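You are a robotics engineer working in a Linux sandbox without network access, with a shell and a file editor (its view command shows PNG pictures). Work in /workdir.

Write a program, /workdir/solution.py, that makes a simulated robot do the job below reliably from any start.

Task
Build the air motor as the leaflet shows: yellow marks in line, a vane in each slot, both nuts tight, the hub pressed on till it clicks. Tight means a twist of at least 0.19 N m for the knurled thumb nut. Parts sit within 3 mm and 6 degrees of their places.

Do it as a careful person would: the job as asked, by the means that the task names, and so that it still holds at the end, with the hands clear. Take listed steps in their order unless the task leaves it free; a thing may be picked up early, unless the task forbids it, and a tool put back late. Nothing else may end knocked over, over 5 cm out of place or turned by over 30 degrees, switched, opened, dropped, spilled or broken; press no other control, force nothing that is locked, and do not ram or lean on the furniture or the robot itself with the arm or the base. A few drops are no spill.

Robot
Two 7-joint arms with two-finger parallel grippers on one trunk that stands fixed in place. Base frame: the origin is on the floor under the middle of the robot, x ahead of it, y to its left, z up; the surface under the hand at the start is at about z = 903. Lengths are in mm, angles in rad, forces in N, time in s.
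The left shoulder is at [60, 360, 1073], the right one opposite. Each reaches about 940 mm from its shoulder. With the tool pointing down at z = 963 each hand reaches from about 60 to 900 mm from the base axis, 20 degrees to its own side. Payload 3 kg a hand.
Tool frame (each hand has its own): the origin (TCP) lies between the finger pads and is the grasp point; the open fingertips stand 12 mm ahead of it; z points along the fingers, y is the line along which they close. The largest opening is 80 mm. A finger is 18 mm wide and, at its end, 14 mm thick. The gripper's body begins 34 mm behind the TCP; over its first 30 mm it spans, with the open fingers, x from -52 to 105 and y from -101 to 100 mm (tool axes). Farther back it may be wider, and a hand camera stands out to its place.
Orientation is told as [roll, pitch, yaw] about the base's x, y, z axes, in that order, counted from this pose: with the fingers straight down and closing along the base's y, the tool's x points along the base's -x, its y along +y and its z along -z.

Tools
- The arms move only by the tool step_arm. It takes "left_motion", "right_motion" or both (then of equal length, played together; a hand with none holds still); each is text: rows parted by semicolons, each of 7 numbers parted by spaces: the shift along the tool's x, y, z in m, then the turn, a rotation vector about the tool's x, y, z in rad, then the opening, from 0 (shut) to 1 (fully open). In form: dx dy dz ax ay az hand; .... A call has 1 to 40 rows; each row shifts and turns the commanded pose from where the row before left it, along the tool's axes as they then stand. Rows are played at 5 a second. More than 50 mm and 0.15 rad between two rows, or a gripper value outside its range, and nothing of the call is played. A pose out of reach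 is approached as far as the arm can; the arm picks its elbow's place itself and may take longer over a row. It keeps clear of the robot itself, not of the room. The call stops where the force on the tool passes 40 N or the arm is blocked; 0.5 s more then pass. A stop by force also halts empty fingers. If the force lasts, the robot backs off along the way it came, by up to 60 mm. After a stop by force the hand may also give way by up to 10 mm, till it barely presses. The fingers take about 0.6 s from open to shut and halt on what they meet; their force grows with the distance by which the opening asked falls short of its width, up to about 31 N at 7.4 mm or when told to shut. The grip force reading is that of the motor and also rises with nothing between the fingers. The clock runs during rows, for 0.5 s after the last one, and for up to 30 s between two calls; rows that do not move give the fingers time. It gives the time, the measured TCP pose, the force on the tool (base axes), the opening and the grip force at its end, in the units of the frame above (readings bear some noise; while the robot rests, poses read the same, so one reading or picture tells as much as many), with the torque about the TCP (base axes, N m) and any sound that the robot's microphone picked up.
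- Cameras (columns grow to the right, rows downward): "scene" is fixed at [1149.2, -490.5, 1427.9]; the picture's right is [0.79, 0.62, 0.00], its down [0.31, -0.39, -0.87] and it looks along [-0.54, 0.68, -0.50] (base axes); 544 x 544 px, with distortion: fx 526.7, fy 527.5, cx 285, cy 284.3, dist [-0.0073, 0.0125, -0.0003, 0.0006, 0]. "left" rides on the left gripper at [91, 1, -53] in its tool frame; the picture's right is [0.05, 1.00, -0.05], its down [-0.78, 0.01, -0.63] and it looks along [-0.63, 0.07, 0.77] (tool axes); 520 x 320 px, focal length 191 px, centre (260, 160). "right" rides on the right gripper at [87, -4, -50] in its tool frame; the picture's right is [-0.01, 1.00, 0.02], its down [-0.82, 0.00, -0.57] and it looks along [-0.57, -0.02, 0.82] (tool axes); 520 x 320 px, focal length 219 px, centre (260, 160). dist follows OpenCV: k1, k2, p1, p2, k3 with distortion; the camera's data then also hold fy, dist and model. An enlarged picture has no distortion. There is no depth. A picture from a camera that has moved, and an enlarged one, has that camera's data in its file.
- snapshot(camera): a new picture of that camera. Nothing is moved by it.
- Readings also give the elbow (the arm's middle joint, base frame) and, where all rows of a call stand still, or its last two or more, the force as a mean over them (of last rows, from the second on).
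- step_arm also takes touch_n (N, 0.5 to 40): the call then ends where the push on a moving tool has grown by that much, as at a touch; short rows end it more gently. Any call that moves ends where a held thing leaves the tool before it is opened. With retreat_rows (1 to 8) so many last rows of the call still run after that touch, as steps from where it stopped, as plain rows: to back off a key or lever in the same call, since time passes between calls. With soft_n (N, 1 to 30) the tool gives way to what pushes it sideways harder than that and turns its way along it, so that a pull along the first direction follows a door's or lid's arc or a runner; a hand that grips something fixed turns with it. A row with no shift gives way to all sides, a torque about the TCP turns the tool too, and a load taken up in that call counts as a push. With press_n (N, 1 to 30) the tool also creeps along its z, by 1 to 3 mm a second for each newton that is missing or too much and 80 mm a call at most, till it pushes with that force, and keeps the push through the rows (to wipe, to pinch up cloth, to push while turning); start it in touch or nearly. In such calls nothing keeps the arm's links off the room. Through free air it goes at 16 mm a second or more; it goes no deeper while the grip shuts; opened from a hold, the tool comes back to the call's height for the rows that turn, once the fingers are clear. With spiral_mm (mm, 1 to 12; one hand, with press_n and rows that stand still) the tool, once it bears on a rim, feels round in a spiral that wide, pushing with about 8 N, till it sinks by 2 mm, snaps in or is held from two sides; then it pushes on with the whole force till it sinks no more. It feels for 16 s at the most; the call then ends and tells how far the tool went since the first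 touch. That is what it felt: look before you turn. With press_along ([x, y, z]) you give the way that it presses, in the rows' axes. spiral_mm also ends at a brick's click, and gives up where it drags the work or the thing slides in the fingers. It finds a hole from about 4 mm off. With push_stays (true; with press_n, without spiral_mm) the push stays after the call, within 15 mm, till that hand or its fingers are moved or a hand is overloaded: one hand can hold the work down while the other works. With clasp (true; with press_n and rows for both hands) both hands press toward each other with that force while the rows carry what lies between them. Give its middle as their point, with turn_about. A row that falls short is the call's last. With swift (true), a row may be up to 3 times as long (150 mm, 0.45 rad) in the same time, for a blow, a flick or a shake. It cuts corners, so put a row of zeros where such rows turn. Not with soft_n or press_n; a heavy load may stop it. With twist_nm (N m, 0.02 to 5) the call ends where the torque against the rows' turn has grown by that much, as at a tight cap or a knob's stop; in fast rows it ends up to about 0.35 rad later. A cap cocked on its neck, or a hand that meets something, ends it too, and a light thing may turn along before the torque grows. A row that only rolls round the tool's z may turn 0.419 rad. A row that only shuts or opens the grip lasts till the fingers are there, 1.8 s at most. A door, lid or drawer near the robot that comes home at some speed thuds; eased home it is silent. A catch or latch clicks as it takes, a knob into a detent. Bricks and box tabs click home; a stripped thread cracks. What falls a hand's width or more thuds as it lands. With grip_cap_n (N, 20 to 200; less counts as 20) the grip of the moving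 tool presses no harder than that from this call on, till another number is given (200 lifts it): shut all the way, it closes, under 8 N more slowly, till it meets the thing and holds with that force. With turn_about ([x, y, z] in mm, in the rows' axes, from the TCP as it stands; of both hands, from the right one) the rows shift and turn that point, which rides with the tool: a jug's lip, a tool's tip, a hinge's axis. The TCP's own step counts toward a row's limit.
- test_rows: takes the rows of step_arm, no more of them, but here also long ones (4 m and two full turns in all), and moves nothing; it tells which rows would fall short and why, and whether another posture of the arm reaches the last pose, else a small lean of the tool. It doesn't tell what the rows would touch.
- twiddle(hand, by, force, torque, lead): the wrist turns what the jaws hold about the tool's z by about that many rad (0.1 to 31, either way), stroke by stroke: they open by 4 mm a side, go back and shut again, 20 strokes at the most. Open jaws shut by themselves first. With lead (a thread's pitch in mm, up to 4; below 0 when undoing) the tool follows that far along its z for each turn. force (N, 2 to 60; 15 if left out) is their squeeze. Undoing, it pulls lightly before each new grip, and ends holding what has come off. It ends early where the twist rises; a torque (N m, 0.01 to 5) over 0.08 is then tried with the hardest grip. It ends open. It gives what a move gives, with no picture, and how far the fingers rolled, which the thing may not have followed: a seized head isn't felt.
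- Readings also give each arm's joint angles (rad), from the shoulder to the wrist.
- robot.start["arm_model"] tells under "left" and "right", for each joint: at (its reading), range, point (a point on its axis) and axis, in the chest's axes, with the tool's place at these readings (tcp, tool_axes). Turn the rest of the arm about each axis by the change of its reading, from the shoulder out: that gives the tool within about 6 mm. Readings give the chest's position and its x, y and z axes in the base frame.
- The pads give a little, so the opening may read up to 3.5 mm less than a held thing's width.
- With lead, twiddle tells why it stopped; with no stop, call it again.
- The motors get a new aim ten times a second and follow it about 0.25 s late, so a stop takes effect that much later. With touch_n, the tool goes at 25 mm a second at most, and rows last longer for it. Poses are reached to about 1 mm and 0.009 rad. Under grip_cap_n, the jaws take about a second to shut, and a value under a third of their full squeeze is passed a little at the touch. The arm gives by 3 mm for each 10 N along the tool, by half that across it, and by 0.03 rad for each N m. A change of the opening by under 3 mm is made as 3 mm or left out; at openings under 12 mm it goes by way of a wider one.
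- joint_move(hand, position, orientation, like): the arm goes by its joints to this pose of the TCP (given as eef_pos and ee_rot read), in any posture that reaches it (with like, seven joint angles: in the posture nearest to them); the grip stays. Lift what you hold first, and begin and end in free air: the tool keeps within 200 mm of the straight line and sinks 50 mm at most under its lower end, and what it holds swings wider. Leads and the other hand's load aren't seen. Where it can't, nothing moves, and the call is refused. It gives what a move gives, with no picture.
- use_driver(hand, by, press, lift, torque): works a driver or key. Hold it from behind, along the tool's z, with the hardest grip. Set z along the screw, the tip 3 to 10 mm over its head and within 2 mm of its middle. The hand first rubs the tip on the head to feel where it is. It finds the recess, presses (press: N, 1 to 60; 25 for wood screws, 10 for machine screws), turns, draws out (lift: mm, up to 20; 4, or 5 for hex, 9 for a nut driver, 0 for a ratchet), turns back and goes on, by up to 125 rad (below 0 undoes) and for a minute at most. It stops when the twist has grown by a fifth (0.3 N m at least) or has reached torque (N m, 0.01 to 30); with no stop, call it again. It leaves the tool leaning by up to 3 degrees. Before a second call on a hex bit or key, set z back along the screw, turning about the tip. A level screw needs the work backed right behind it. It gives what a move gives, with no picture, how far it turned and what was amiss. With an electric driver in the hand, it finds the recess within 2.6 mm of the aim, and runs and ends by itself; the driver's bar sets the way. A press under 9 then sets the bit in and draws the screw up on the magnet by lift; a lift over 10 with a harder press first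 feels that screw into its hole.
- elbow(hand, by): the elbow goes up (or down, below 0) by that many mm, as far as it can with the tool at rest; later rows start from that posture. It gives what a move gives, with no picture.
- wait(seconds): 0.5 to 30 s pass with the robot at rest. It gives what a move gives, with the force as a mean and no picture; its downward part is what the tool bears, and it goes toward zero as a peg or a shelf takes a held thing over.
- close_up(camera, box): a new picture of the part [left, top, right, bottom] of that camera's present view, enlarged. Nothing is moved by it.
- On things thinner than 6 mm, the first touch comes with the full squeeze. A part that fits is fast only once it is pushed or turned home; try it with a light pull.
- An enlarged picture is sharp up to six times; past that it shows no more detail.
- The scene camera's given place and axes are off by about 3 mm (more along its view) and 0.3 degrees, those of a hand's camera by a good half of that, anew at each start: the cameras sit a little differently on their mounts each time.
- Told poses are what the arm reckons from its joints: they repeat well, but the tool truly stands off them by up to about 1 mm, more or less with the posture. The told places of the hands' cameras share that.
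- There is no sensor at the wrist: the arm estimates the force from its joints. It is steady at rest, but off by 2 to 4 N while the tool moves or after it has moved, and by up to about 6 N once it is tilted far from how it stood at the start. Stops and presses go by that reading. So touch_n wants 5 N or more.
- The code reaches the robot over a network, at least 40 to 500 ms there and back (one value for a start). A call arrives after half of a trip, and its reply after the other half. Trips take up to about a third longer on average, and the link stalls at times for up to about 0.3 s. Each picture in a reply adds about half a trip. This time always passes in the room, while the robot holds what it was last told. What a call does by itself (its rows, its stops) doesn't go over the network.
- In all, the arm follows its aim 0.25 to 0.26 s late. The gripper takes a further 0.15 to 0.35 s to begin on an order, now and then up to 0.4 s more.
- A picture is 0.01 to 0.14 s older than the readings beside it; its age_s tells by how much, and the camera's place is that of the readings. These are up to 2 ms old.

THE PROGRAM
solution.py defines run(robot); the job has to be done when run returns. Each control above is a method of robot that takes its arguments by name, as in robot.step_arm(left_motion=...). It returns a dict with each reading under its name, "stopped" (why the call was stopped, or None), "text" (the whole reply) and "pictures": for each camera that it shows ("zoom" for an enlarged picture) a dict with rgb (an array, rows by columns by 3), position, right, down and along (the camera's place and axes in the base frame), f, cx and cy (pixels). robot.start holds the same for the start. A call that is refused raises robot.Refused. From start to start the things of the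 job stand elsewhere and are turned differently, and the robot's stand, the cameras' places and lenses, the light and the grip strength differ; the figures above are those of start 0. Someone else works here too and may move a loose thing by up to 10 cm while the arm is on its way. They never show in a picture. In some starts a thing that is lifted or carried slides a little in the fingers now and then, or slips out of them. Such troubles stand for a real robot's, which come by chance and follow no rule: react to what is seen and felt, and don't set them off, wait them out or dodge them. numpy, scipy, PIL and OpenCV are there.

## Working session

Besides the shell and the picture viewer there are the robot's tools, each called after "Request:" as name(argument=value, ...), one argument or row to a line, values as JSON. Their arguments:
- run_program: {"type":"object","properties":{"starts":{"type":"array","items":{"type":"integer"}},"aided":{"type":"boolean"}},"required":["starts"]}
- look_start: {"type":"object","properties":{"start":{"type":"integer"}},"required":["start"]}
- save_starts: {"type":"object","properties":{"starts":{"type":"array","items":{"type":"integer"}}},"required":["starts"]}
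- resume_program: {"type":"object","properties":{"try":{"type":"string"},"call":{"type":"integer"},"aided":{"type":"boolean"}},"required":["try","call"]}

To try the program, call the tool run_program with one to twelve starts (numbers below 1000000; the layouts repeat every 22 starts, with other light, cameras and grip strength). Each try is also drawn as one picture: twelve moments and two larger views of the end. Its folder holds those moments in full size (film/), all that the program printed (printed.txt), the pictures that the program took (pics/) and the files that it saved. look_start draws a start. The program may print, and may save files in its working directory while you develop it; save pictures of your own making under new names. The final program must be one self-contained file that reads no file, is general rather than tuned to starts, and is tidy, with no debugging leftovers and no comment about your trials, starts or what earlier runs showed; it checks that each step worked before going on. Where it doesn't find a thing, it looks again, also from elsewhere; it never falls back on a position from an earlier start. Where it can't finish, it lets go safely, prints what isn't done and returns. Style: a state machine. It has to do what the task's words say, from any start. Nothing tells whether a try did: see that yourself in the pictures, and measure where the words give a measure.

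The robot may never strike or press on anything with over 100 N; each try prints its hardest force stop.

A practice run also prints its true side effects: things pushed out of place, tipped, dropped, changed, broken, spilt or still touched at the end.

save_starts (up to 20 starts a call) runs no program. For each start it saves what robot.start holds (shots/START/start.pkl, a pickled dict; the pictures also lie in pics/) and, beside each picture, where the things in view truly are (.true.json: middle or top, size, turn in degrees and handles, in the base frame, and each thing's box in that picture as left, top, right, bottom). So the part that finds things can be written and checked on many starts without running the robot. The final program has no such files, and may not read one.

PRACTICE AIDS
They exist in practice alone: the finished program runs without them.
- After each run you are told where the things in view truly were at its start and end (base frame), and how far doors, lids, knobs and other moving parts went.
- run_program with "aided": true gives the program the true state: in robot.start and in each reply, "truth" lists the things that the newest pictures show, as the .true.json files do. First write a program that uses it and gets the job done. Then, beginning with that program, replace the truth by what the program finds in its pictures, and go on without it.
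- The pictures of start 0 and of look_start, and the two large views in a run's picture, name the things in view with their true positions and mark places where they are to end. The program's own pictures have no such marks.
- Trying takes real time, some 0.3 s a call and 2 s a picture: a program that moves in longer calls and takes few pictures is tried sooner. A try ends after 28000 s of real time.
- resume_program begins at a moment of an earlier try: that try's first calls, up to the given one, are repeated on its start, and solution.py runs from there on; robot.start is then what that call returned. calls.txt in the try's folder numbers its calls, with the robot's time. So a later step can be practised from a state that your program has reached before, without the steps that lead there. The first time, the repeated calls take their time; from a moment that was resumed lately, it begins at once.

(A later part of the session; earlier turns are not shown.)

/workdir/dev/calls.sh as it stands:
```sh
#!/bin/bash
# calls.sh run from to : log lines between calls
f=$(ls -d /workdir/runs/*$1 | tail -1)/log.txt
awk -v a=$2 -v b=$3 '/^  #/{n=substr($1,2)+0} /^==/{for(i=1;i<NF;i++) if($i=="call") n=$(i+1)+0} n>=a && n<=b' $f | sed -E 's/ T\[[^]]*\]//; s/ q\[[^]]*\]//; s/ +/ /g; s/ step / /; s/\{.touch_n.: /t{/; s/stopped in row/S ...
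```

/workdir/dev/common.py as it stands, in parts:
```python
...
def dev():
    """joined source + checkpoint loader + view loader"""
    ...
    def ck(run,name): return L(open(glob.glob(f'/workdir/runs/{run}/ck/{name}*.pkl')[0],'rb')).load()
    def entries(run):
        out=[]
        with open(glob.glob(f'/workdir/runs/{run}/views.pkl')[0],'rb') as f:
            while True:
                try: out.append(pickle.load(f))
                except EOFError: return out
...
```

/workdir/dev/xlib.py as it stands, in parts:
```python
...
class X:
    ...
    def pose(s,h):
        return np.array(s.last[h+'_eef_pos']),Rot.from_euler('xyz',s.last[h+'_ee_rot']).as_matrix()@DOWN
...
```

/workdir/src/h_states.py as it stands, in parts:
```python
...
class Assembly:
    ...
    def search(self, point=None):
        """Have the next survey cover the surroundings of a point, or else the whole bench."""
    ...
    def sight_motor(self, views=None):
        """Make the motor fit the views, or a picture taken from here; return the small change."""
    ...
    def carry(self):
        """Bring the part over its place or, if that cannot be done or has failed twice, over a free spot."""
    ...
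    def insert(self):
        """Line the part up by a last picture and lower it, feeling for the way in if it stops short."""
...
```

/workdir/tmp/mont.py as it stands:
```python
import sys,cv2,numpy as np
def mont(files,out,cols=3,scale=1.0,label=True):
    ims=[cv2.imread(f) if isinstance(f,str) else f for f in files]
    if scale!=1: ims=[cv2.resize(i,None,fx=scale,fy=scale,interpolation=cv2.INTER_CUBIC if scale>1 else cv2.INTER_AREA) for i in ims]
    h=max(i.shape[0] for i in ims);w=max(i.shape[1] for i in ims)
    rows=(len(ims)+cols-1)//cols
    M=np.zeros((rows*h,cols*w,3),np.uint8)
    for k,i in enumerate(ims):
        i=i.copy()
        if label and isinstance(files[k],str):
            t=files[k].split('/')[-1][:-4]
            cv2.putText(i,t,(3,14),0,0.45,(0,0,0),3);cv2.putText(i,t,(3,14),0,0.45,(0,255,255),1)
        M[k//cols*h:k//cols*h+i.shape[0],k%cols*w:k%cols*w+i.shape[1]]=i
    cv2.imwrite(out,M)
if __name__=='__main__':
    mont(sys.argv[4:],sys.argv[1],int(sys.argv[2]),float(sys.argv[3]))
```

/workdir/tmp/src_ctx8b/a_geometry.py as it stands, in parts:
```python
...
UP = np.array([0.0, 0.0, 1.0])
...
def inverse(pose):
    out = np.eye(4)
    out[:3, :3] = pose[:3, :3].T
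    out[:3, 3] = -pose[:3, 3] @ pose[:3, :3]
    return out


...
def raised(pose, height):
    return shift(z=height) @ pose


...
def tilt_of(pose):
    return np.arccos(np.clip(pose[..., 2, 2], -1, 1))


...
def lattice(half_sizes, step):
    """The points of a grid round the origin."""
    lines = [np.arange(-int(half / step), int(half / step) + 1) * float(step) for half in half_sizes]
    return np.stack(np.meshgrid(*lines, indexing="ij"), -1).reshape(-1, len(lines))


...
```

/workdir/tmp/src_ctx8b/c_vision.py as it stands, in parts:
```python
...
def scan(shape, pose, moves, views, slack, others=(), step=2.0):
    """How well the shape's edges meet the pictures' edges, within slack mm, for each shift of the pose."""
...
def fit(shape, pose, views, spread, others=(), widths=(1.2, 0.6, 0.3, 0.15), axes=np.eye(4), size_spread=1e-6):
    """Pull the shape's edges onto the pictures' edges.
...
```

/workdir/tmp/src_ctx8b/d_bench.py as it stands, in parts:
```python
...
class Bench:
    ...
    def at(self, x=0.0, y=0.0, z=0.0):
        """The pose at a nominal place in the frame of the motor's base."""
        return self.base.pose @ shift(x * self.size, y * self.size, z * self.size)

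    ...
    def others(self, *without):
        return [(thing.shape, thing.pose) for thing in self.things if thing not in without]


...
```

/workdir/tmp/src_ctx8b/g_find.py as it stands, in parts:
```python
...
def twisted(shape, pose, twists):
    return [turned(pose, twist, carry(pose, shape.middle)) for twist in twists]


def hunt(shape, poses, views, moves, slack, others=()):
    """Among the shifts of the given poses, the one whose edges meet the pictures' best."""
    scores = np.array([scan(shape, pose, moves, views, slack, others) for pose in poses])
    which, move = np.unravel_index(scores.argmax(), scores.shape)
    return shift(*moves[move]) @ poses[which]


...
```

View /workdir/tmp/a.png

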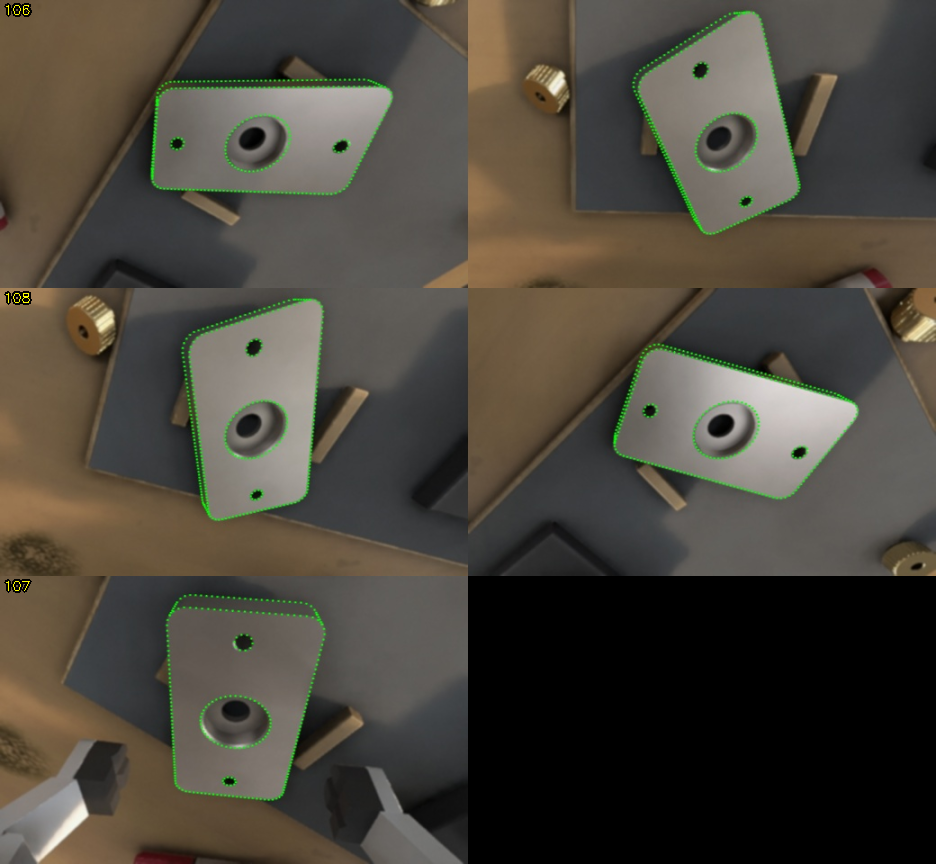

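```bash
cd /workdir && dev/calls.sh 2257 70 112 150 | grep -v "sight_motor\|w80" ; echo; dev/calls.sh 2257 346 390 150 | grep -v "sight_motor\|w80"
```

```text
 #70 148s l 7r p[675.2 144.1 962. ] F[-0.3 0.3 -0.6] w24.7 g39 
 fit006 measure_held ['bearing'] sup 0.93 d[-0.7 -0.01 0.24] r[-0.06 -0.05 -0.03] at[676.99 142.7 950.87] tilt 0.6
 fit007 measure_held ['bearing'] sup 0.93 d[-0.7 -0.01 0.24] r[-0.06 -0.05 -0.03] at[676.99 142.7 950.87] tilt 0.6
 fit008 measure_held ['bearing'] sup 0.93 d[-0.2 -0.73 0.5 ] r[ 0.08 0.03 -0.01] at[676.96 142.74 950.9 ] tilt 0.6
== carry (lower bearing) call 71
 #72 153s l 16r p[796.3 39.4 965. ] F[-0.4 -0.7 -1.7] w24.7 g39 
 fit009 measure_held ['bearing'] sup 0.91 d[-0.26 -0.01 0.17] r[-0. -0.17 -0.02] at[797.19 36.9 953.52] tilt 0.2
 fit010 measure_held ['bearing'] sup 0.91 d[-0.26 -0.01 0.17] r[-0. -0.17 -0.02] at[797.19 36.9 953.52] tilt 0.2
== insert (lower bearing) call 73
 #75 155s l 3r p[796.2 39.4 961.5] F[-1. 0.5 -1.5] w24.7 g39 
 #76 156s l 4r t{8.0} p[795.5 39.5 951.5] F[-0.5 -1.1 1.2] w24.7 g39 
 left insert -0.3
 #77 158s l 2r p[795.4 39.4 951.7] F[-0.6 -1.1 1.1] w32.6 g0 
 #78 160s l 8r p[795.6 39.3 996.9] F[-0.5 0. 0. ] w32.6 g0 
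== press (lower bearing) call 78
 #79 162s l 6r p[796.5 39.6 982.4] F[-1.3 0.1 0.4] w15.7 g0 
 #81 165s l 12r t{8.0} p[796.2 39.7 954.9] F[0.1 0.6 1.8] w15.7 g0 STOP 12 : touch
 #82 167s l 5r t{8.0} p[796.1 39.7 954.8] F[-0.2 0.5 0.6] w15.7 g0 STOP 5 : touch
 left press 6.8
 #83 173s l 31r t{33} p[797.1 39.2 954.1] F[-2.4 0.4 3.6] w15.8 g1 STOP 25 : touch
 #84 175s l 8r p[796.9 37.9 998.2] F[-1.4 0.5 -0.2] w15.7 g0 
== check (lower bearing) call 84
 #85 178s l 7r p[ 723.5 -7.6 1036.2] F[0.8 0. 0.1] w79.9 g0 
 #87 183s l 21r p[ 773.7 119.8 1036.7] F[ 0.3 -1.8 -0.9] w79.9 g0 
 fit014 check ['bearing'] sup 0.71 d[ 0.23 -0.44 -0.28] r[ 3.41 2.54 -0.06] at[797.84 37.33 934.66] tilt 4.3
CHECK lower bearing sup 0.71 paint 1.00 [ 0.39 -0.66 2.71] tilt 4.3
== press (lower bearing) call 88
 #89 189s l 21r p[797. 38.8 982.4] F[-0.4 -1. 0.7] w16.2 g0 
 #91 193s l 12r t{8.0} p[796.8 39.1 954.4] F[-1.7 0.6 2. ] w16.2 g0 STOP 12 : touch
 #92 195s l 5r t{8.0} p[796.7 39.1 954.4] F[-1.8 0.8 2.3] w16.2 g0 STOP 5 : touch
 left press 6.4
 #93 201s l 31r t{34} p[797.6 38.2 954.4] F[-0.1 1.2 4.2] w16.0 g0 STOP 26 : touch
 #94 203s l 8r p[797.3 37.7 997.8] F[-0.9 -0.7 0.3] w16.2 g0 
== check (lower bearing) call 94
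 #95 206s l 7r p[ 724.1 -8. 1036.3] F[ 1.4 -0.4 0.3] w79.9 g0 
 #97 211s l 21r p[ 774.3 119.3 1036.1] F[-0.5 0.1 0.5] w79.9 g0 
 fit017 check ['bearing'] sup 0.72 d[ 0.21 -0.33 -0.34] r[ 4.07 2.32 -0.04] at[798.01 37.37 934.5 ] tilt 4.7
CHECK lower bearing sup 0.72 paint 1.00 [ 0.36 -0.59 2.65] tilt 4.7
== press (lower bearing) call 98
 #99 218s l 21r p[797.6 38. 982.4] F[-1.4 -0.2 0.8] w16.0 g0 
 #101 221s l 12r t{8.0} p[797.8 38.2 954.6] F[-1.3 0.3 2.6] w16.0 g0 STOP 12 : touch
 #102 223s l 5r t{8.0} p[797.8 38.2 954.5] F[-1.4 0. 2.7] w16.0 g0 STOP 5 : touch
 left press 6.3
 #103 229s l 31r t{35} p[798. 37.9 954.2] F[ 0. -1.9 4.5] w16.0 g0 STOP 27 : touch
 #104 231s l 8r p[797.2 39.4 998.1] F[-0.5 0.5 -0.1] w16.0 g0 
== check (lower bearing) call 104
 #105 234s l 7r p[ 723.7 -6.7 1036.6] F[ 1.1 -0.9 -1.2] w79.9 g0 
 #107 240s l 21r p[ 773.3 120.7 1036.4] F[-0.1 -0.9 -1.3] w79.9 g0 
 fit020 check ['bearing'] sup 0.72 d[0.24 0.54 0.78] r[ 4.72 1.15 -0.46] at[798.16 37.42 934.72] tilt 4.9
CHECK lower bearing sup 0.72 paint 1.00 [ 0.31 -0.76 2.77] tilt 4.9
== press (lower bearing) call 108
 #109 246s l 21r p[797.9 39.4 982.2] F[ 0.7 -0.1 -0.5] w15.7 g0 
 #111 249s l 12r t{8.0} p[797.1 39. 954.5] F[-1.7 -0.5 1.5] w15.7 g0 STOP 12 : touch
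 #112 251s l 5r t{8.0} p[797.2 39. 954.5] F[-1.4 -0.4 2.3] w15.7 g0 STOP 5 : touch
 left press 6.5

 #346 866s l 3r p[668.2 208.7 927.4] F[ 0.8 -1.2 0.5] w25.0 g39 
 #347 868s l 7r p[668.3 209.3 962.3] F[ 0.3 0.2 -0.3] w25.0 g39 
 fit117 measure_held ['bearing'] sup 0.93 d[ 0.83 -0.02 -0.76] r[-0.41 0.16 -0.05] at[665.8 208.99 951.06] tilt 0.2
 fit118 measure_held ['bearing'] sup 0.93 d[ 0.17 -0.03 0.06] r[-0.42 0.43 -0.04] at[666.34 209.21 951.36] tilt 0.1
 fit119 measure_held ['bearing'] sup 0.93 d[-0.04 0.06 -0.1 ] r[-0.42 0.51 -0.05] at[666.29 209.18 951.33] tilt 0.1
== carry (upper bearing) call 348
 #349 874s l 24r p[ 796. 38.3 1030.8] F[-1.5 0.2 0. ] w25.0 g39 
 fit120 measure_held ['bearing'] sup 0.91 d[-0.01 0.02 0.03] r[-0.14 0.18 -0.08] at[ 797.38 37.31 1019.47] tilt 0.2
 fit121 measure_held ['bearing'] sup 0.91 d[-0.01 0.02 0.03] r[-0.14 0.18 -0.08] at[ 797.38 37.31 1019.47] tilt 0.2
== insert (upper bearing) call 350
 #352 877s l 3r p[ 797.1 37.8 1027.3] F[-2.4 1.1 0.6] w25.0 g39 
 #353 879s l 11r t{8.0} p[ 797.3 37.7 1013.9] F[-0.5 0.3 1.3] w25.0 g40 STOP 9 : touch
 #354 881s l 9r t{8.0} p[ 797.5 37.8 1013.8] F[-0.6 0.8 1.6] w25.0 g39 STOP 5 : touch
 left insert 12.6
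 #355 883s l 2r p[ 796.8 36.9 1013.9] F[-0.2 0.3 0.2] w32.9 g0 
 #356 885s l 8r p[ 797.2 37.4 1058.9] F[ 0.7 -1.2 2.8] w32.9 g0 
== press (upper bearing) call 356
 #357 887s l 6r p[ 796.6 36.5 1032.9] F[-0.3 1.4 0.9] w16.9 g0 
 #359 890s l 12r t{8.0} p[ 795.9 36.5 1018.2] F[ 0.4 0.2 -0.1] w16.9 g0 STOP 8 : touch
 #360 892s l 14r t{8.0} p[ 795.8 36.5 1018.2] F[0.9 0.8 0.5] w16.9 g0 STOP 6 : touch
 left press 20.3
 #361 898s l 40r t{33} p[ 796.1 37.2 1017.6] F[-0.2 -0.5 3.5] w17.1 g0 STOP 27 : touch
 #362 900s l 8r p[ 795.5 36.5 1061.9] F[-0.7 0.7 0.5] w16.9 g0 
== check (upper bearing) call 362
 #363 904s l 9r p[ 768.6 122.2 1081.2] F[-0.7 -0.3 2.1] w79.9 g0 
 #365 912s l 36r p[ 753.1 111.1 1086.4] F[ 0.2 -0.2 0.1] w79.9 g0 
 fit125 check ['bearing'] sup 0.86 d[0.93 0.2 1.36] r[-0.66 -6.09 0.36] at[ 798.18 37.93 1002.13] tilt 6.1
CHECK upper bearing sup 0.86 paint 1.00 [-0.47 0.24 19.33] tilt 6.1
== press (upper bearing) call 366
 #367 916s l 8r p[ 796.1 37.2 1032.6] F[-0.1 0. -0.3] w17.5 g0 
 #369 919s l 12r t{8.0} p[ 796. 38.2 1017.7] F[-0.8 0.3 2.8] w17.5 g0 STOP 8 : touch
 #370 921s l 14r t{8.0} p[ 795.8 38.1 1017.7] F[-1.6 0.3 2.4] w17.5 g0 STOP 6 : touch
 left press 19.5
 #371 927s l 40r t{34} p[ 795.7 37.6 1016.9] F[-1.7 0.2 6.4] w17.5 g0 STOP 27 : touch
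 #372 929s l 8r p[ 795. 37.9 1060.8] F[0.5 1.1 0.9] w17.5 g0 
== check (upper bearing) call 372
 #373 932s l 7r p[ 751.6 111.8 1086.4] F[-0.4 0.7 1.6] w79.9 g0 
 #375 941s l 35r p[ 768. 122.7 1081.9] F[-2.2 -0.2 1.1] w79.9 g0 
 fit128 check ['bearing'] sup 0.88 d[0. 0.11 0.51] r[-0.93 -4.8 0.49] at[ 798.28 37.71 1001.46] tilt 4.9
CHECK upper bearing sup 0.88 paint 1.00 [-0.31 0.17 18.49] tilt 4.9
== press (upper bearing) call 376
 #377 946s l 15r p[ 795.4 38.2 1033.2] F[0.6 0.8 1.2] w17.3 g0 
 #379 948s l 12r t{8.0} p[ 796.1 38.4 1016.8] F[-0.9 -0.3 2.8] w17.3 g0 STOP 9 : touch
 #380 950s l 13r t{8.0} p[ 795.9 38.4 1016.8] F[-0.8 -0.1 2. ] w17.3 g0 STOP 6 : touch
 left press 18.6
 #381 957s l 40r t{35} p[ 795.9 38.7 1016. ] F[-1.3 0.3 5. ] w17.3 g0 STOP 29 : touch
 #382 959s l 8r p[ 795.4 38.6 1060. ] F[-1.4 -0.4 0.6] w17.3 g0 
== check (upper bearing) call 382
 #383 963s l 12r p[ 714.1 13.3 1086.4] F[-0.4 -1.2 0.9] w79.9 g0 
 #385 968s l 19r p[ 722.3 -13. 1081.3] F[-1. -0.5 -0.5] w79.9 g0 
 fit131 check ['bearing'] sup 0.72 d[ 0.14 0.17 -0.27] r[-3.98 -1.53 0.18] at[798.28 37.87 999.8 ] tilt 4.3
CHECK upper bearing sup 0.72 paint 1.00 [ 0.04 0.43 17.72] tilt 4.3
== press (upper bearing) call 386
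 #387 972s l 8r p[ 795.9 38.8 1032.1] F[-2.2 1.5 1.6] w17.1 g0 
 #389 975s l 12r t{8.0} p[ 795.8 38.4 1015.9] F[-0.7 0.7 1. ] w16.9 g0 STOP 10 : touch
 #390 977s l 13r t{8.0} p[ 795.7 38.3 1015.8] F[-0.7 0. 0.8] w17.1 g0 STOP 6 : touch
 left press 18.2
```

```bash
cd /workdir && cat > tmp/t1.py <<'E'
import sys; sys.path.insert(0,'/workdir/dev')
from common import *
G=dev(); globals().update(G)
for r in ('2257','2247','2248','2251','2255','2258','2260','2263','2264','2254'):
    o=[]
    for e in entries('029_start'+r):
        if e['state'] in('PRESS','TIGHTEN') or e['state']=='INSERT' and e['step'] in('hub',): o.append(f"{e['step'][:5]}:{np.degrees(np.pi-tilt_of(e['tool'])):.1f}")
    print(r,' '.join(o))
E
python3 tmp/t1.py; grep -h "passed\|40 N\|blocked" runs/029_start22{57,47}/log.txt | cut -c1-330
```

```text
2257 lower:8.0 lower:7.9 lower:7.9 lower:7.7 upper:8.2 upper:7.8 upper:7.8 upper:7.8
2247 lower:0.2 lower:0.2 lower:0.2 lower:0.2 upper:0.4 nut 1:0.2 nut 2:0.2 nut 2:0.2 hub:2.7
2248 lower:1.7 end p:3.8 end p:4.2 upper:4.0 upper:4.0 upper:4.3 nut 1:0.3 nut 2:2.0 hub:7.0
2251 lower:0.3 upper:0.2 nut 1:0.4 nut 2:0.2 hub:0.5
2255 lower:0.2 upper:0.2 nut 1:0.1 nut 2:0.3 hub:2.1
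2258 lower:0.2 upper:0.2 nut 1:0.4 nut 1:0.3 nut 2:0.2 nut 2:0.3
2260 lower:0.0 upper:0.2 nut 1:0.2 nut 1:0.3 nut 2:0.3 hub:1.6
2263 lower:0.3 upper:0.3 nut 1:0.3 nut 2:0.3 hub:0.4
2264 lower:0.2 end p:0.3 upper:0.1 nut 1:2.1 nut 2:0.2 hub:0.3
2254 lower:0.1 upper:0.2 nut 1:0.3 nut 1:0.2 nut 2:0.1 nut 2:0.2 nut 2:0.3
  #113 256s step l 31r {'touch_n': 36} p[798.1  39.7 949.4] F[-2.  -1.2  4.5] T[ 0.01 -0.17 -0.02] w15.7 g0 q[ 0.24  0.91 -0.82] stopped in row 25 (left hand): the force on the tool passed its limit at 69 N (the readings are from after the stop); the commanded pose is now the measured one
  #113 269s step l 30r {'touch_n': 36} p[789.3 147.8 951.6] F[ 0.2  1.5 -2.3] T[-0.22  0.15  0.01] w15.9 g0 q[ 0.1   1.18 -0.34] stopped in row 19 (left hand): the force on the tool passed its limit at 74 N (the readings are from after the stop); the commanded pose is now the measured one
```

```bash
cd /workdir && cat > dev/bear.py <<'E'
import sys,re,glob
for r in sorted(sum((glob.glob(f'/workdir/runs/{p}*') for p in sys.argv[1:]),[])):
    o=[]; on=False
    for l in open(r+'/log.txt'):
        if m:=re.match(r'== (\w+) \((.*)\)',l):
            on='bearing' in m[2]; st=m[1]
            if on and st=='insert': o.append('| '+m[2][0])
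        elif on and (m:=re.match(r'  left (insert|press) (\S+)',l)): o.append(m[1][0]+m[2])
        elif on and st in('insert','press') and (m:=re.search(r"touch_n': (\S+)\} p\[(.*?)\]",l)):
            z=float(m[2].split()[2])
            if float(m[1])>10: o.append(f'd{z-zp:.1f}'+(' LIM'+re.search(r'limit at (\d+)',l)[1] if 'limit at' in l else ''))
            zp=z
        elif on and (m:=re.match(r'CHECK .*\[(.*)\] tilt (\S+)',l)): o.append(f'C({float(m[1].split()[2]):.1f},t{m[2]})')
    print(r[-4:],' '.join(o))
E
python3 dev/bear.py 028 029; dev/calls.sh 2247 72 84 150
```

```text
2222 | l i-0.3 p5.1 d-5.3 C(-0.2,t0.6)
2223 | l i0.1 p4.9 d-4.8 C(-0.3,t0.5) | u i16.5 p21.6 d-21.3 d-0.1 LIM42 C(-0.4,t1.0)
2225 | l i-0.3 p6.3 d-5.7 C(-0.1,t0.4)
2227 | l i0.7 p5.7 d-5.9 C(-0.4,t1.1)
2228 | l i4.8 p7.8 d-0.5 C(7.4,t0.2) p7.5 d0.0 C(7.3,t0.1) p7.9 d0.0 C(7.5,t0.8) p7.5 d-0.1 C(7.4,t0.3)
2230 | l i1.1 p6.2 d-5.7 C(-0.2,t0.5) | u i17.2 p22.1 d-21.9 C(-1.0,t2.0)
2234 | l i0.9 p5.2 d-5.5 C(-0.3,t0.1) | u i16.6 p21.4 d-22.1 d-0.1 C(-0.6,t0.4)
2237 | l i0.9 p6.2 d-5.4 C(-0.1,t0.2) | u i13.8 p22.3 d-21.5 LIM40 C(-0.1,t0.5)
2239 | l i-0.7 p3.6 d-3.5 C(-0.0,t0.3) | u i16.2 p21.7 d-22.0 d0.0 C(-0.2,t0.5)
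2240 | l i5.4 p9.5 d-1.3 C(7.9,t0.4) p8.4 d-0.1 C(7.9,t0.4) p8.4 d0.0 C(7.8,t0.5) p8.5 d0.1 C(8.0,t0.3)
2243 | l i1.2 p6.4 d-5.7 C(-0.3,t0.8) | u i16.4 p22.1 d-22.0 d0.0 LIM41 C(-0.5,t0.9)
2246 | l i-0.0 p5.9 d-5.3 C(-0.3,t0.9)
2247 | l i1.4 p5.8 d-0.2 C(2.4,t1.9) p5.9 d-0.5 C(3.0,t4.3) p5.1 d-0.1 C(2.5,t1.4) p5.4 d-5.2 LIM74 C(0.1,t0.3) | u i12.6 p20.7 d-20.9 d0.0 C(-0.3,t0.1)
2248 | l i1.2 p5.9 d-5.7 C(0.1,t2.6) | u i16.5 p24.1 d-4.6 C(17.6,t4.0) p17.5 d-11.5 C(5.6,t2.9) p5.8 d-5.6 C(0.3,t3.0)
2249 | l i0.3 p4.4 d-4.5 LIM41 C(-0.4,t0.3)
2251 | l i0.9 p5.9 d-5.5 C(-0.1,t0.2) | u i16.3 p21.8 d-21.2 d-0.1 LIM41 C(-0.1,t0.2)
2254 | l i0.6 p5.5 d-5.8 C(-0.2,t0.6) | u i16.6 p21.4 d-21.4 d-0.1 C(-0.3,t0.9)
2255 | l i0.4 p5.6 d-5.8 C(-0.2,t0.6) | u i14.1 p22.6 d-22.4 d-0.1 C(-0.5,t0.3)
2257 | l i-0.3 p6.8 d-0.7 C(2.7,t4.3) p6.4 d0.0 C(2.6,t4.7) p6.3 d-0.3 C(2.8,t4.9) p6.5 d-5.1 LIM69 C(-0.1,t2.5) | u i12.6 p20.3 d-0.6 C(19.3,t6.1) p19.5 d-0.8 C(18.5,t4.9) p18.6 d-0.8 C(17.7,t4.3) p18.2 d-1.0 C(15.0,t2.0) C(16.5,t0.8)
2258 | l i1.9 p7.3 d-5.9 C(0.0,t0.3) | u i17.6 p21.7 d-21.7 d0.1 LIM41 C(-0.1,t0.5)
2260 | l i0.7 p6.0 d-5.9 C(-0.2,t0.9) | u i16.5 p21.9 d-21.5 d-0.1 C(-0.3,t1.3)
2263 | l i1.4 p6.7 d-6.0 C(-0.1,t0.8) | u i17.3 p22.5 d-22.1 d0.3 LIM42 C(-0.3,t0.4)
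2264 | l i-0.3 p3.5 d-3.1 C(-0.1,t0.6) | u i16.5 p21.8 d-21.8 d0.0 C(-0.7,t1.2)
 #72 163s l 16r p[787.2 146.9 965.1] F[-0.4 1.3 -2. ] w25.2 g36 
 fit009 measure_held ['bearing'] sup 0.94 d[-0.24 -0.02 0.2 ] r[ 0.11 -0.12 -0.05] at[788.02 146.67 953.86] tilt 0.1
 fit010 measure_held ['bearing'] sup 0.94 d[-0.24 -0.02 0.2 ] r[ 0.11 -0.12 -0.05] at[788.02 146.67 953.86] tilt 0.1
== insert (lower bearing) call 73
 fit011 sight_motor ['base'] sup 0.75 d[ 1.1 -0.22 -0.39] r[ 0. -0. 0.05] at[788.67 147.77 956.07] tilt 0.0
 #75 165s l 3r p[788.4 146.8 962.2] F[ 0.1 1.5 -2.2] w25.2 g35 
 #76 167s l 4r t{8.0} p[788.6 147.2 953.7] F[-0.5 2.7 0.8] w25.2 g36 
 left insert 1.4
 #77 168s l 2r p[788.5 147.1 952.5] F[ 0.8 2. -1.5] w33.3 g0 
 #78 171s l 8r p[788.3 147.7 997.4] F[-0.9 1.8 -1.3] w33.3 g0 
== press (lower bearing) call 78
 #79 173s l 8r p[788.2 147.7 986.2] F[ 1. 2.5 -3. ] w16.2 g0 
 fit012 sight_motor ['base'] sup 0.79 d[-0.18 0.1 0.06] r[ 0. -0. 0.01] at[788.5 147.86 956.14] tilt 0.0
 #81 177s l 12r t{8.0} p[788.4 147.5 957.4] F[0.8 1.5 0.7] w16.2 g0 STOP 12 : touch
 #82 179s l 4r t{8.0} p[788.6 147.3 957.4] F[1.3 2. 0.8] w16.2 g0 STOP 4 : touch
 left press 5.8
 #83 184s l 30r t{33} p[789.6 147.3 957.2] F[2.5 2.4 2.7] w16.2 g1 STOP 23 : touch
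 #84 187s l 8r p[ 788.1 148. 1000.7] F[ 0.8 0.9 -1.9] w16.2 g0 
== check (lower bearing) call 84
```

```bash
cd /workdir && R=runs/029_start2247; grep "check \[" $R/log.txt | head -4 | cut -c1-130; python3 tmp/mont.py tmp/a.png 1 0.95 $R/fits/014.jpg $R/fits/020.jpg runs/029_start2257/fits/014.jpg
```

```text
  fit014 check ['bearing'] sup 0.62 d[ 0.38  0.32 -0.64] r[ 0.96 -1.68  0.82] at[787.06 148.51 938.34] tilt 1.9
  fit017 check ['bearing'] sup 0.63 d[-0.15  0.44  0.05] r[ 0.69 -4.28  0.2 ] at[786.82 148.33 938.98] tilt 4.3
  fit020 check ['bearing'] sup 0.60 d[ 0.28  0.3  -0.46] r[ 0.99 -0.92  0.91] at[787.11 148.51 938.75] tilt 1.4
  fit023 check ['bearing'] sup 0.87 d[-0.33 -0.09  0.12] r[ 0.32 -0.1  -0.4 ] at[787.97 147.74 936.17] tilt 0.3
```

View /workdir/tmp/a.png

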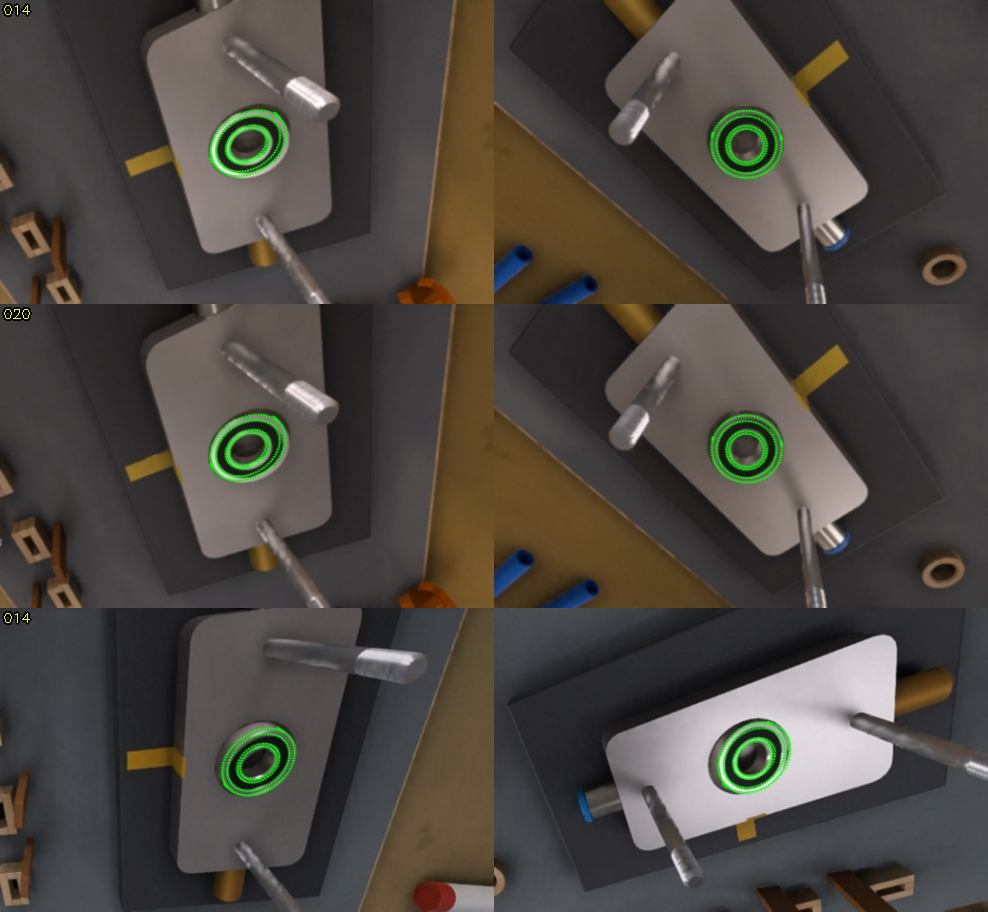

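```bash
cd /workdir && cat > tmp/t1.py <<'E'
import sys; sys.path.insert(0,'/workdir/dev')
from common import *
G=dev(); globals().update(G)
for r,c in (('2247',84),('2247',104),('2257',84)):
    run='029_start'+r; job=ck(run,f'{c}_check'); E=entries(run)
    views=[mkview(e) for e in E if c<e['n']<=c+4]
    job.sight_motor(views); th=job.thing; others=job.bench.others(th)
    for z in (0,2,4,5,6,7):
        p=hunt(th.shape,[raised(th.pose,z)],views,lattice((2,2,0),.5),1.0,others)
        f=fit(th.shape,p,views,(0.7,0.7,1,0.02,0.02,0.05),others)
        print(r,c,z,f'scan {scan(th.shape,p,np.zeros((1,3)),views,1.0,others)[0]:.2f} sup {f.support:.2f}',(f.pose-th.pose)[:3,3],np.degrees(tilt_of(f.pose)).round(1))
    e=[e for e in E if e['n']==c-4][0]; tool=e['tool'].copy(); tool[2,3]=957.3 if r=='2247' else 954.8
    for x in (-40,40): print(' stud top in tool',carry(inverse(tool),job.bench.at(x,0,99)[:3,3]))
E
python3 tmp/t1.py; grep -h "#83 \|#93 \|#103 \|#82 \|#92 \|#102 " runs/029_start2247/log.txt | cut -c1-140; sed -n 1,176p src/c_vision.py | grep -n "def scan" -A28
```

```text
2247 84 0 scan 0.55 sup 0.62 [-0.41  0.35  2.17] 2.4
2247 84 2 scan 0.58 sup 0.62 [-0.48  0.38  2.29] 2.1
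2247 84 4 scan 0.57 sup 0.62 [-0.54  0.38  2.41] 1.8
2247 84 5 scan 0.54 sup 0.61 [-0.57  0.37  2.48] 1.6
2247 84 6 scan 0.51 sup 0.60 [-0.65  0.39  2.66] 1.2
2247 84 7 scan 0.47 sup 0.60 [-0.69  0.4   2.76] 1.0
 stud top in tool [ 29.27 -25.32 -45.59]
 stud top in tool [-28.18  23.36 -45.53]
2247 104 0 scan 0.55 sup 0.59 [-0.58  0.35  2.35] 1.8
2247 104 2 scan 0.58 sup 0.60 [-0.63  0.34  2.48] 1.5
2247 104 4 scan 0.58 sup 0.60 [-0.67  0.35  2.58] 1.3
2247 104 5 scan 0.55 sup 0.60 [-0.68  0.33  2.63] 1.1
2247 104 6 scan 0.51 sup 0.60 [-0.72  0.33  2.72] 0.9
2247 104 7 scan 0.48 sup 0.61 [-0.73  0.31  2.82] 0.7
 stud top in tool [ 29.57 -25.53 -45.78]
 stud top in tool [-28.02  22.98 -45.79]
2257 84 0 scan 0.53 sup 0.71 [ 0.08 -0.23  2.62] 4.1
2257 84 2 scan 0.58 sup 0.72 [ 0.07 -0.21  2.69] 4.2
2257 84 4 scan 0.56 sup 0.68 [ 0.07 -0.28  2.8 ] 4.0
2257 84 5 scan 0.52 sup 0.68 [ 0.07 -0.27  2.84] 4.1
2257 84 6 scan 0.49 sup 0.69 [ 0.07 -0.21  2.85] 4.3
2257 84 7 scan 0.45 sup 0.68 [ 0.07 -0.25  2.91] 4.2
 stud top in tool [ 28.5    7.48 -48.1 ]
 stud top in tool [-44.61  -5.66 -37.94]
  #82 179s step l 4r {'touch_n': 8.0} p[788.6 147.3 957.4] F[1.3 2.  0.8] T[-0.26  0.03  0.04] w16.2 g0 q[ 0.26  1.16 -1.7 ] stopped in row 
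  #83 184s step l 30r {'touch_n': 33} p[789.6 147.3 957.2] F[2.5 2.4 2.7] T[-0.31  0.04  0.  ] w16.2 g1 q[ 0.26  1.17 -1.7 ] stopped in row 
  #92 206s step l 5r {'touch_n': 8.0} p[788.  147.7 957.2] F[ 0.9  1.4 -0.5] T[-0.04  0.01  0.01] w15.9 g0 q[-0.17  1.17  1.3 ] stopped in r
  #93 211s step l 30r {'touch_n': 34} p[789.  147.3 956.7] F[0.3 2.9 3.5] T[-0.22  0.06 -0.07] w15.6 g0 q[-0.17  1.18  1.3 ] stopped in row 
  #102 235s step l 4r {'touch_n': 8.0} p[788.7 147.1 956.8] F[ 0.9  2.1 -0.4] T[-0.14  0.18  0.04] w16.2 g0 q[ 0.28  1.17 -1.68] stopped in 
  #103 241s step l 30r {'touch_n': 35} p[790.2 146.9 956.7] F[1.8 1.8 2. ] T[-0.08  0.17  0.13] w16.5 g0 q[ 0.28  1.17 -1.68] stopped in row
105:def scan(shape, pose, moves, views, slack, others=(), step=2.0):
106-    """How well the shape's edges meet the pictures' edges, within slack mm, for each shift of the pose."""
107-    total, count = np.zeros(len(moves)), np.zeros(len(moves))
108-    middle = carry(pose, shape.middle)
109-    for view in views:
110-        share = view.inside(view.project(middle + moves), 0)
111-        if not share.any():
112-            continue
113-        points, normals = view.outline(shape, pose, step, others)
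114-        maps = view.edge_maps(slack, middle)
115-        bins = np.rint(np.arctan2(normals[:, 1], normals[:, 0]) / np.pi * view.DIRECTIONS).astype(int) % view.DIRECTIONS
116-        local = ((points - view.eye) @ view.pose[:3, :3]).astype(np.float32).T
117-        moved = (moves[share] @ view.pose[:3, :3]).astype(np.float32).T[..., None]
118-        gain = np.float32(view.focal) / (local[2] + moved[2])
119-        column, row = (np.clip(((local[k] + moved[k]) * gain + np.float32(view.centre[k] + 0.5)).astype(np.int32),
120-                               0, view.size[k] - 1) for k in (0, 1))
121-        total[share] += maps[bins, row, column].sum(1) / 100
122-        count[share] += len(points)
123-    return total / (count + 8)
124-
125-
126-@dataclass
127-class Fit:
128-    pose: np.ndarray
129-    support: float
130-    size: float = 1.0
131-
132-
133-def fit(shape, pose, views, spread, others=(), widths=(1.2, 0.6, 0.3, 0.15), axes=np.eye(4), size_spread=1e-6):
```

```bash
cd /workdir && cat > tmp/t1.py <<'E'
import sys; sys.path.insert(0,'/workdir/dev')
from common import *
G=dev(); globals().update(G)
for r,c in (('2247',84),('2247',94),('2247',104),('2247',114),('2257',84),('2257',104),('2257',114),('2257',362),('2257',372),('2257',382),('2257',392)):
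    run='029_start'+r; job=ck(run,f'{c}_check'); E=entries(run)
    views=[mkview(e) for e in E if c<e['n']<=c+4]
    job.sight_motor(views); th=job.thing; others=job.bench.others(th)
    p=hunt(th.shape,twisted(th.shape,th.pose,lattice((.24,.24,0),.08)),views,lattice((2,2,11),1)+11*UP,1.0,others)
    f=fit(th.shape,p,views,(0.7,0.7,1,0.2,0.2,0.05),others)
    e=[e for e in E if e['n']==c-4][0]; tool=e['tool']
    print(r,c,f'sup {f.support:.2f}',carry(f.pose,th.shape.middle)-th.middle,np.degrees(tilt_of(f.pose)).round(1),'axis in tool',f.pose[:3,2]@tool[:3,:3])
    e=[e for e in E if e['state']=='INSERT' and e['n']<c][-1]; print('      in insert tool',f.pose[:3,2]@e['tool'][:3,:3])
E
python3 tmp/t1.py
```

```text
2247 84 sup 0.74 [ 0.26 -0.23  2.86] 13.5 axis in tool [-0.06 -0.22 -0.97]
      in insert tool [-0.06 -0.22 -0.97]
2247 94 sup 0.84 [-0.09  0.07  3.16] 13.9 axis in tool [ 0.07  0.23 -0.97]
      in insert tool [-0.06 -0.22 -0.97]
2247 104 sup 0.66 [ 0.48 -0.52  2.6 ] 12.9 axis in tool [-0.05 -0.22 -0.97]
      in insert tool [-0.05 -0.21 -0.98]
2247 114 sup 0.87 [-0.32 -0.1   0.12] 0.4 axis in tool [ 0.   -0.01 -1.  ]
      in insert tool [-0.01  0.01 -1.  ]
2257 84 sup 0.80 [0.01 0.16 2.84] 12.1 axis in tool [-0.34  0.06 -0.94]
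      in insert tool [-0.33  0.01 -0.94]
2257 104 sup 0.81 [0.06 0.1  2.9 ] 11.8 axis in tool [-0.34  0.01 -0.94]
      in insert tool [-0.33 -0.03 -0.94]
2257 114 sup 0.88 [ 0.15  0.05 -0.03] 3.6 axis in tool [-0.07  0.   -1.  ]
      in insert tool [-0.07  0.01 -1.  ]
2257 362 sup 0.87 [-0.02  0.19 19.36] 7.2 axis in tool [-0.02  0.02 -1.  ]
      in insert tool [-0.02 -0.03 -1.  ]
2257 372 sup 0.88 [ 0.04  0.1  18.51] 5.8 axis in tool [ 0.04 -0.02 -1.  ]
      in insert tool [-0.04 -0.02 -1.  ]
2257 382 sup 0.71 [ 0.16  0.08 17.79] 5.1 axis in tool [-0.06  0.04 -1.  ]
      in insert tool [-0.08  0.06 -1.  ]
2257 392 sup 0.60 [ 1.15 -1.2  14.88] 11.0 axis in tool [-0.04  0.08 -1.  ]
      in insert tool [-0.   -0.14 -0.99]
```

```bash
cd /workdir && cat > tmp/t1.py <<'E'
import sys; sys.path.insert(0,'/workdir/dev')
from common import *
G=dev(); globals().update(G)
for r in ('2246','2247','2248','2249','2251','2254','2255','2257','2258','2260','2263','2264'):
    run='029_start'+r; E=entries(run)
    for step in ('lower bearing','upper bearing'):
        es=[e for e in E if e['state']=='PRESS' and e['step']==step]
        if not es: continue
        e=es[0]; job=ck(run,f"{e['n']-2}_press"); views=[mkview(e)]
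        job.sight_motor(views); th=job.thing; others=job.bench.others(th)
        p=hunt(th.shape,twisted(th.shape,th.pose,lattice((.24,.24,0),.06)),views,lattice((1,1,12),1)+12*UP,0.6,others)
        f=fit(th.shape,p,views,(0.5,0.5,1,0.2,0.2,0.05),others)
        print(r,step[0],f'sup {f.support:.2f}',carry(f.pose,th.shape.middle)-th.middle,np.degrees(tilt_of(f.pose)).round(1),'axis in base',(f.pose[:3,2]@job.bench.base.pose[:3,:3])[:2],'tool',(f.pose[:3,2]@e['tool'][:3,:3])[:2], f"short {(job.goal-th.pose)[2,3]:.1f}")
E
python3 tmp/t1.py
```

```text
2246 l sup 0.66 [-0.5   0.53  6.5 ] 3.3 axis in base [0.04 0.04] tool [-0.06  0.01] short 6.4
2247 l sup 0.72 [0.04 0.06 2.82] 15.4 axis in base [-0.12 -0.24] tool [-0.06 -0.25] short 5.1
2247 u sup 0.74 [ 0.04  0.56 20.65] 0.9 axis in base [0.01 0.01] tool [-0.01 -0.01] short 8.0
2248 l sup 0.73 [-0.98 -0.67  6.31] 3.6 axis in base [-0.04  0.05] tool [-0.09 -0.01] short 4.4
2248 u sup 0.80 [ 0.09  0.63 24.12] 0.9 axis in base [0.01 0.01] tool [-0.08 -0.01] short 7.8
2249 l sup 0.71 [-0.31 -0.03  5.14] 3.4 axis in base [-0.05  0.02] tool [-0.06  0.02] short 6.4
2251 l sup 0.67 [0.85 0.99 4.1 ] 2.3 axis in base [0.04 0.02] tool [ 0.02 -0.03] short 5.0
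2251 u sup 0.76 [ 0.14 -0.13 21.09] 0.9 axis in base [0.01 0.01] tool [-0.   -0.02] short 5.2
2254 l sup 0.65 [1.1  0.98 4.02] 3.7 axis in base [0.05 0.04] tool [ 0.02 -0.06] short 5.3
2254 u sup 0.64 [ 0.05 -0.16 21.42] 1.9 axis in base [0.03 0.02] tool [ 0.01 -0.03] short 4.0
2255 l sup 0.78 [0.12 0.11 6.08] 0.7 axis in base [0.01 0.01] tool [0.01 0.  ] short 5.8
2255 u sup 0.80 [ 0.    0.02 22.5 ] 1.3 axis in base [0.   0.02] tool [-0.02 -0.01] short 7.3
2257 l sup 0.72 [-0.08  0.96  3.89] 16.0 axis in base [0.08 0.26] tool [-0.26  0.25] short 8.5
2257 u sup 0.80 [-0.39  0.05 21.22] 1.5 axis in base [-0.    0.03] tool [-0.17  0.01] short 7.4
2258 l sup 0.84 [-0.82  0.65  5.4 ] 2.8 axis in base [0.04 0.03] tool [0.05 0.  ] short 5.5
2258 u sup 0.81 [ 0.25  0.07 23.04] 0.2 axis in base [ 0. -0.] tool [-0.01 -0.  ] short 5.4
2260 l sup 0.72 [0.25 0.02 5.12] 2.5 axis in base [0.03 0.03] tool [ 0.   -0.04] short 4.5
2260 u sup 0.75 [ 0.92  0.59 20.8 ] 0.7 axis in base [ 0.01 -0.  ] tool [ 0.01 -0.01] short 4.7
2263 l sup 0.81 [0.17 0.01 5.91] 0.7 axis in base [0.01 0.01] tool [-0.01 -0.01] short 5.2
2263 u sup 0.80 [ 0.59  0.3  22.48] 1.2 axis in base [0.02 0.01] tool [0.   0.02] short 4.2
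2264 l sup 0.79 [ 0.15 -0.04  3.75] 9.9 axis in base [-0.02  0.17] tool [-0.09  0.15] short 7.2
2264 u sup 0.82 [ 0.44  0.45 22.29] 1.0 axis in base [ 0.02 -0.  ] tool [-0.01  0.01] short 5.4
```

```bash
cd /workdir && grep -h "twid" runs/*/log.txt | grep "lead" | sed -E 's/ p\[[^]]*\]//; s/ q\[[^]]*\]//; s/ F\[[^]]*\]//' | cut -c1-420 | awk 'NR%2==1' | head -12; ls runs | wc -l; du -sh runs; df -h /workdir | tail -1
```

```text
  #250 519s twid r 1r {'hand': 'right', 'by': 31, 'lead': 1.0, 'torque': 0.3} T[ 0.21 -0.28  0.11] w33.0 fingers rolled: 18.5 / strokes: 7
  #254 607s twid r 1r {'hand': 'right', 'by': 31, 'lead': 1.0, 'torque': 0.3} T[0.2  0.18 0.23] w33.9 fingers rolled: 2.67 / strokes: 3 / stopped: the twist at the wrist rose to the torque asked for
  #313 838s twid r 1r {'hand': 'right', 'by': 31, 'lead': 1.0, 'torque': 0.3} T[-0.08 -0.04  0.01] w34.7 fingers rolled: 15.708 / strokes: 6
  #315 949s twid r 1r {'hand': 'right', 'by': 31, 'lead': 1.0, 'torque': 0.3} T[ 0.1   0.05 -0.13] w34.2 fingers rolled: 4.66 / strokes: 4 / stopped: the twist at the wrist rose to the torque asked for
  #382 1381s twid r 1r {'hand': 'right', 'by': 31, 'lead': 1.0, 'torque': 0.3} T[0.01 0.24 0.1 ] w55.7 fingers rolled: 9.442 / strokes: 6
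  #391 1543s twid r 1r {'hand': 'right', 'by': 31, 'lead': 1.0, 'torque': 0.3} T[0.13 0.25 0.12] w34.2 fingers rolled: 14.835 / strokes: 6
85
10G	runs
/dev/vda        252G   12G   70G  15% /
```

```bash
cd /workdir && ls -d runs/026* runs/027*; for r in runs/026* runs/027*; do sed -n '/^def experiment/,$p' $r/solution.py | head -42; break; done; sed -n '/^def experiment/,$p' $(ls -d runs/027* | head -1)/solution.py | head -40
```

```text
runs/026_start2209
runs/027_start2209
def experiment(self):
    nut = self.thing
    loose = round(2 * nut.shape.blocks[0].radius + 5.3)
    tool = self.hover_over(raised(nut.pose, nut.shape.height), 0, loose)
    arm = self.arm
    arm.feel_down(tool)
    back, on = self.stroke(tool)
    print('stroke',back,on, list(arm.reply.keys()))
    def tr():
        L=[t for t in arm.reply['truth'] if 'nut' in t['name']] if isinstance(arm.reply['truth'],list) else arm.reply['truth']
        return L
    print(tr())
    def tz(): return arm.reply['left_ft_torque'][2]
    def y():
        try:
            t=min(tr(),key=lambda t:length(np.array(t['middle'])-nut.middle)); return [v for k,v in t.items() if 'turn' in k],t['middle'][2]
        except Exception as e: return repr(e)
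    middle = turned(tool, -(back + on) / 2 * UP)
    for k in range(21):
        arm.opening = loose
        arm.spin(turn_between(middle, arm.aim)[2] - (on - back) / 2)
        arm.go(turned(tool, -back * UP))
        arm.opening = 0
        o=[y(),tz()]
        if k>11:
            arm.spin(0.17,0.03); o+=['slow',y(),tz()]
            arm.set_opening(loose); o+=['open',y(),tz()]
            arm.opening=0
            arm.spin(on-back-0.17)
        else: arm.spin(on-back)
        o+=['fast',y(),tz()]
        arm.set_opening(loose); o+=['open',y(),tz()]
        print('EXP',k,*o)
def experiment(self):
    nut = self.thing
    loose = round(2 * nut.shape.blocks[0].radius + 5.3)
    tool = self.hover_over(raised(nut.pose, nut.shape.height), 0, loose)
    arm = self.arm
    arm.feel_down(tool)
    back, on = self.stroke(tool)
    def tz(): return arm.reply['left_ft_torque'][2]
    def y():
        t=min([t for t in arm.reply['truth'] if 'nut' in t['name']],key=lambda t:length(np.array(t['centre'])-nut.middle)); return t['yaw']
    middle = turned(tool, -(back + on) / 2 * UP)
    def home():
        arm.opening = loose
        arm.spin(turn_between(middle, arm.aim)[2] - (on - back) / 2)
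        arm.go(turned(tool, -back * UP))
        arm.opening = 0
    for k in range(12):
        home(); a=y(); arm.spin(on-back); print('EXP',k,a,y(),(a-y())%360)
    home(); seated=0; at=0
    for k in range(40):
        if at>2.3: home(); at=0
        arm.opening=0
        a,t0=y(),tz(); d=0.12 if seated else 0.6
        ok=arm.spin(d,0.03 if seated else 0.05,**({'twist_nm':[.2,.3,.4,.5][seated%4]} if seated>4 else {})); at+=d
        b,t1=y(),tz(); st=arm.reply['stopped']
        arm.set_opening(loose)
        print('SLOW',k,d,'seated',seated,'yaw',a,b,y(),'Tz',t0,t1,tz(),'res %.2f'%(t1-tz()),st and st[:18])
        seated+=seated>0 or (a-b)%360<0.5*np.degrees(d)
        if seated>12: break
    for k in range(2):
        home(); a=y(); arm.spin(1.5); b=y(); arm.set_opening(loose); print('FAST',a,b,y())
    arm.lift(40)
```

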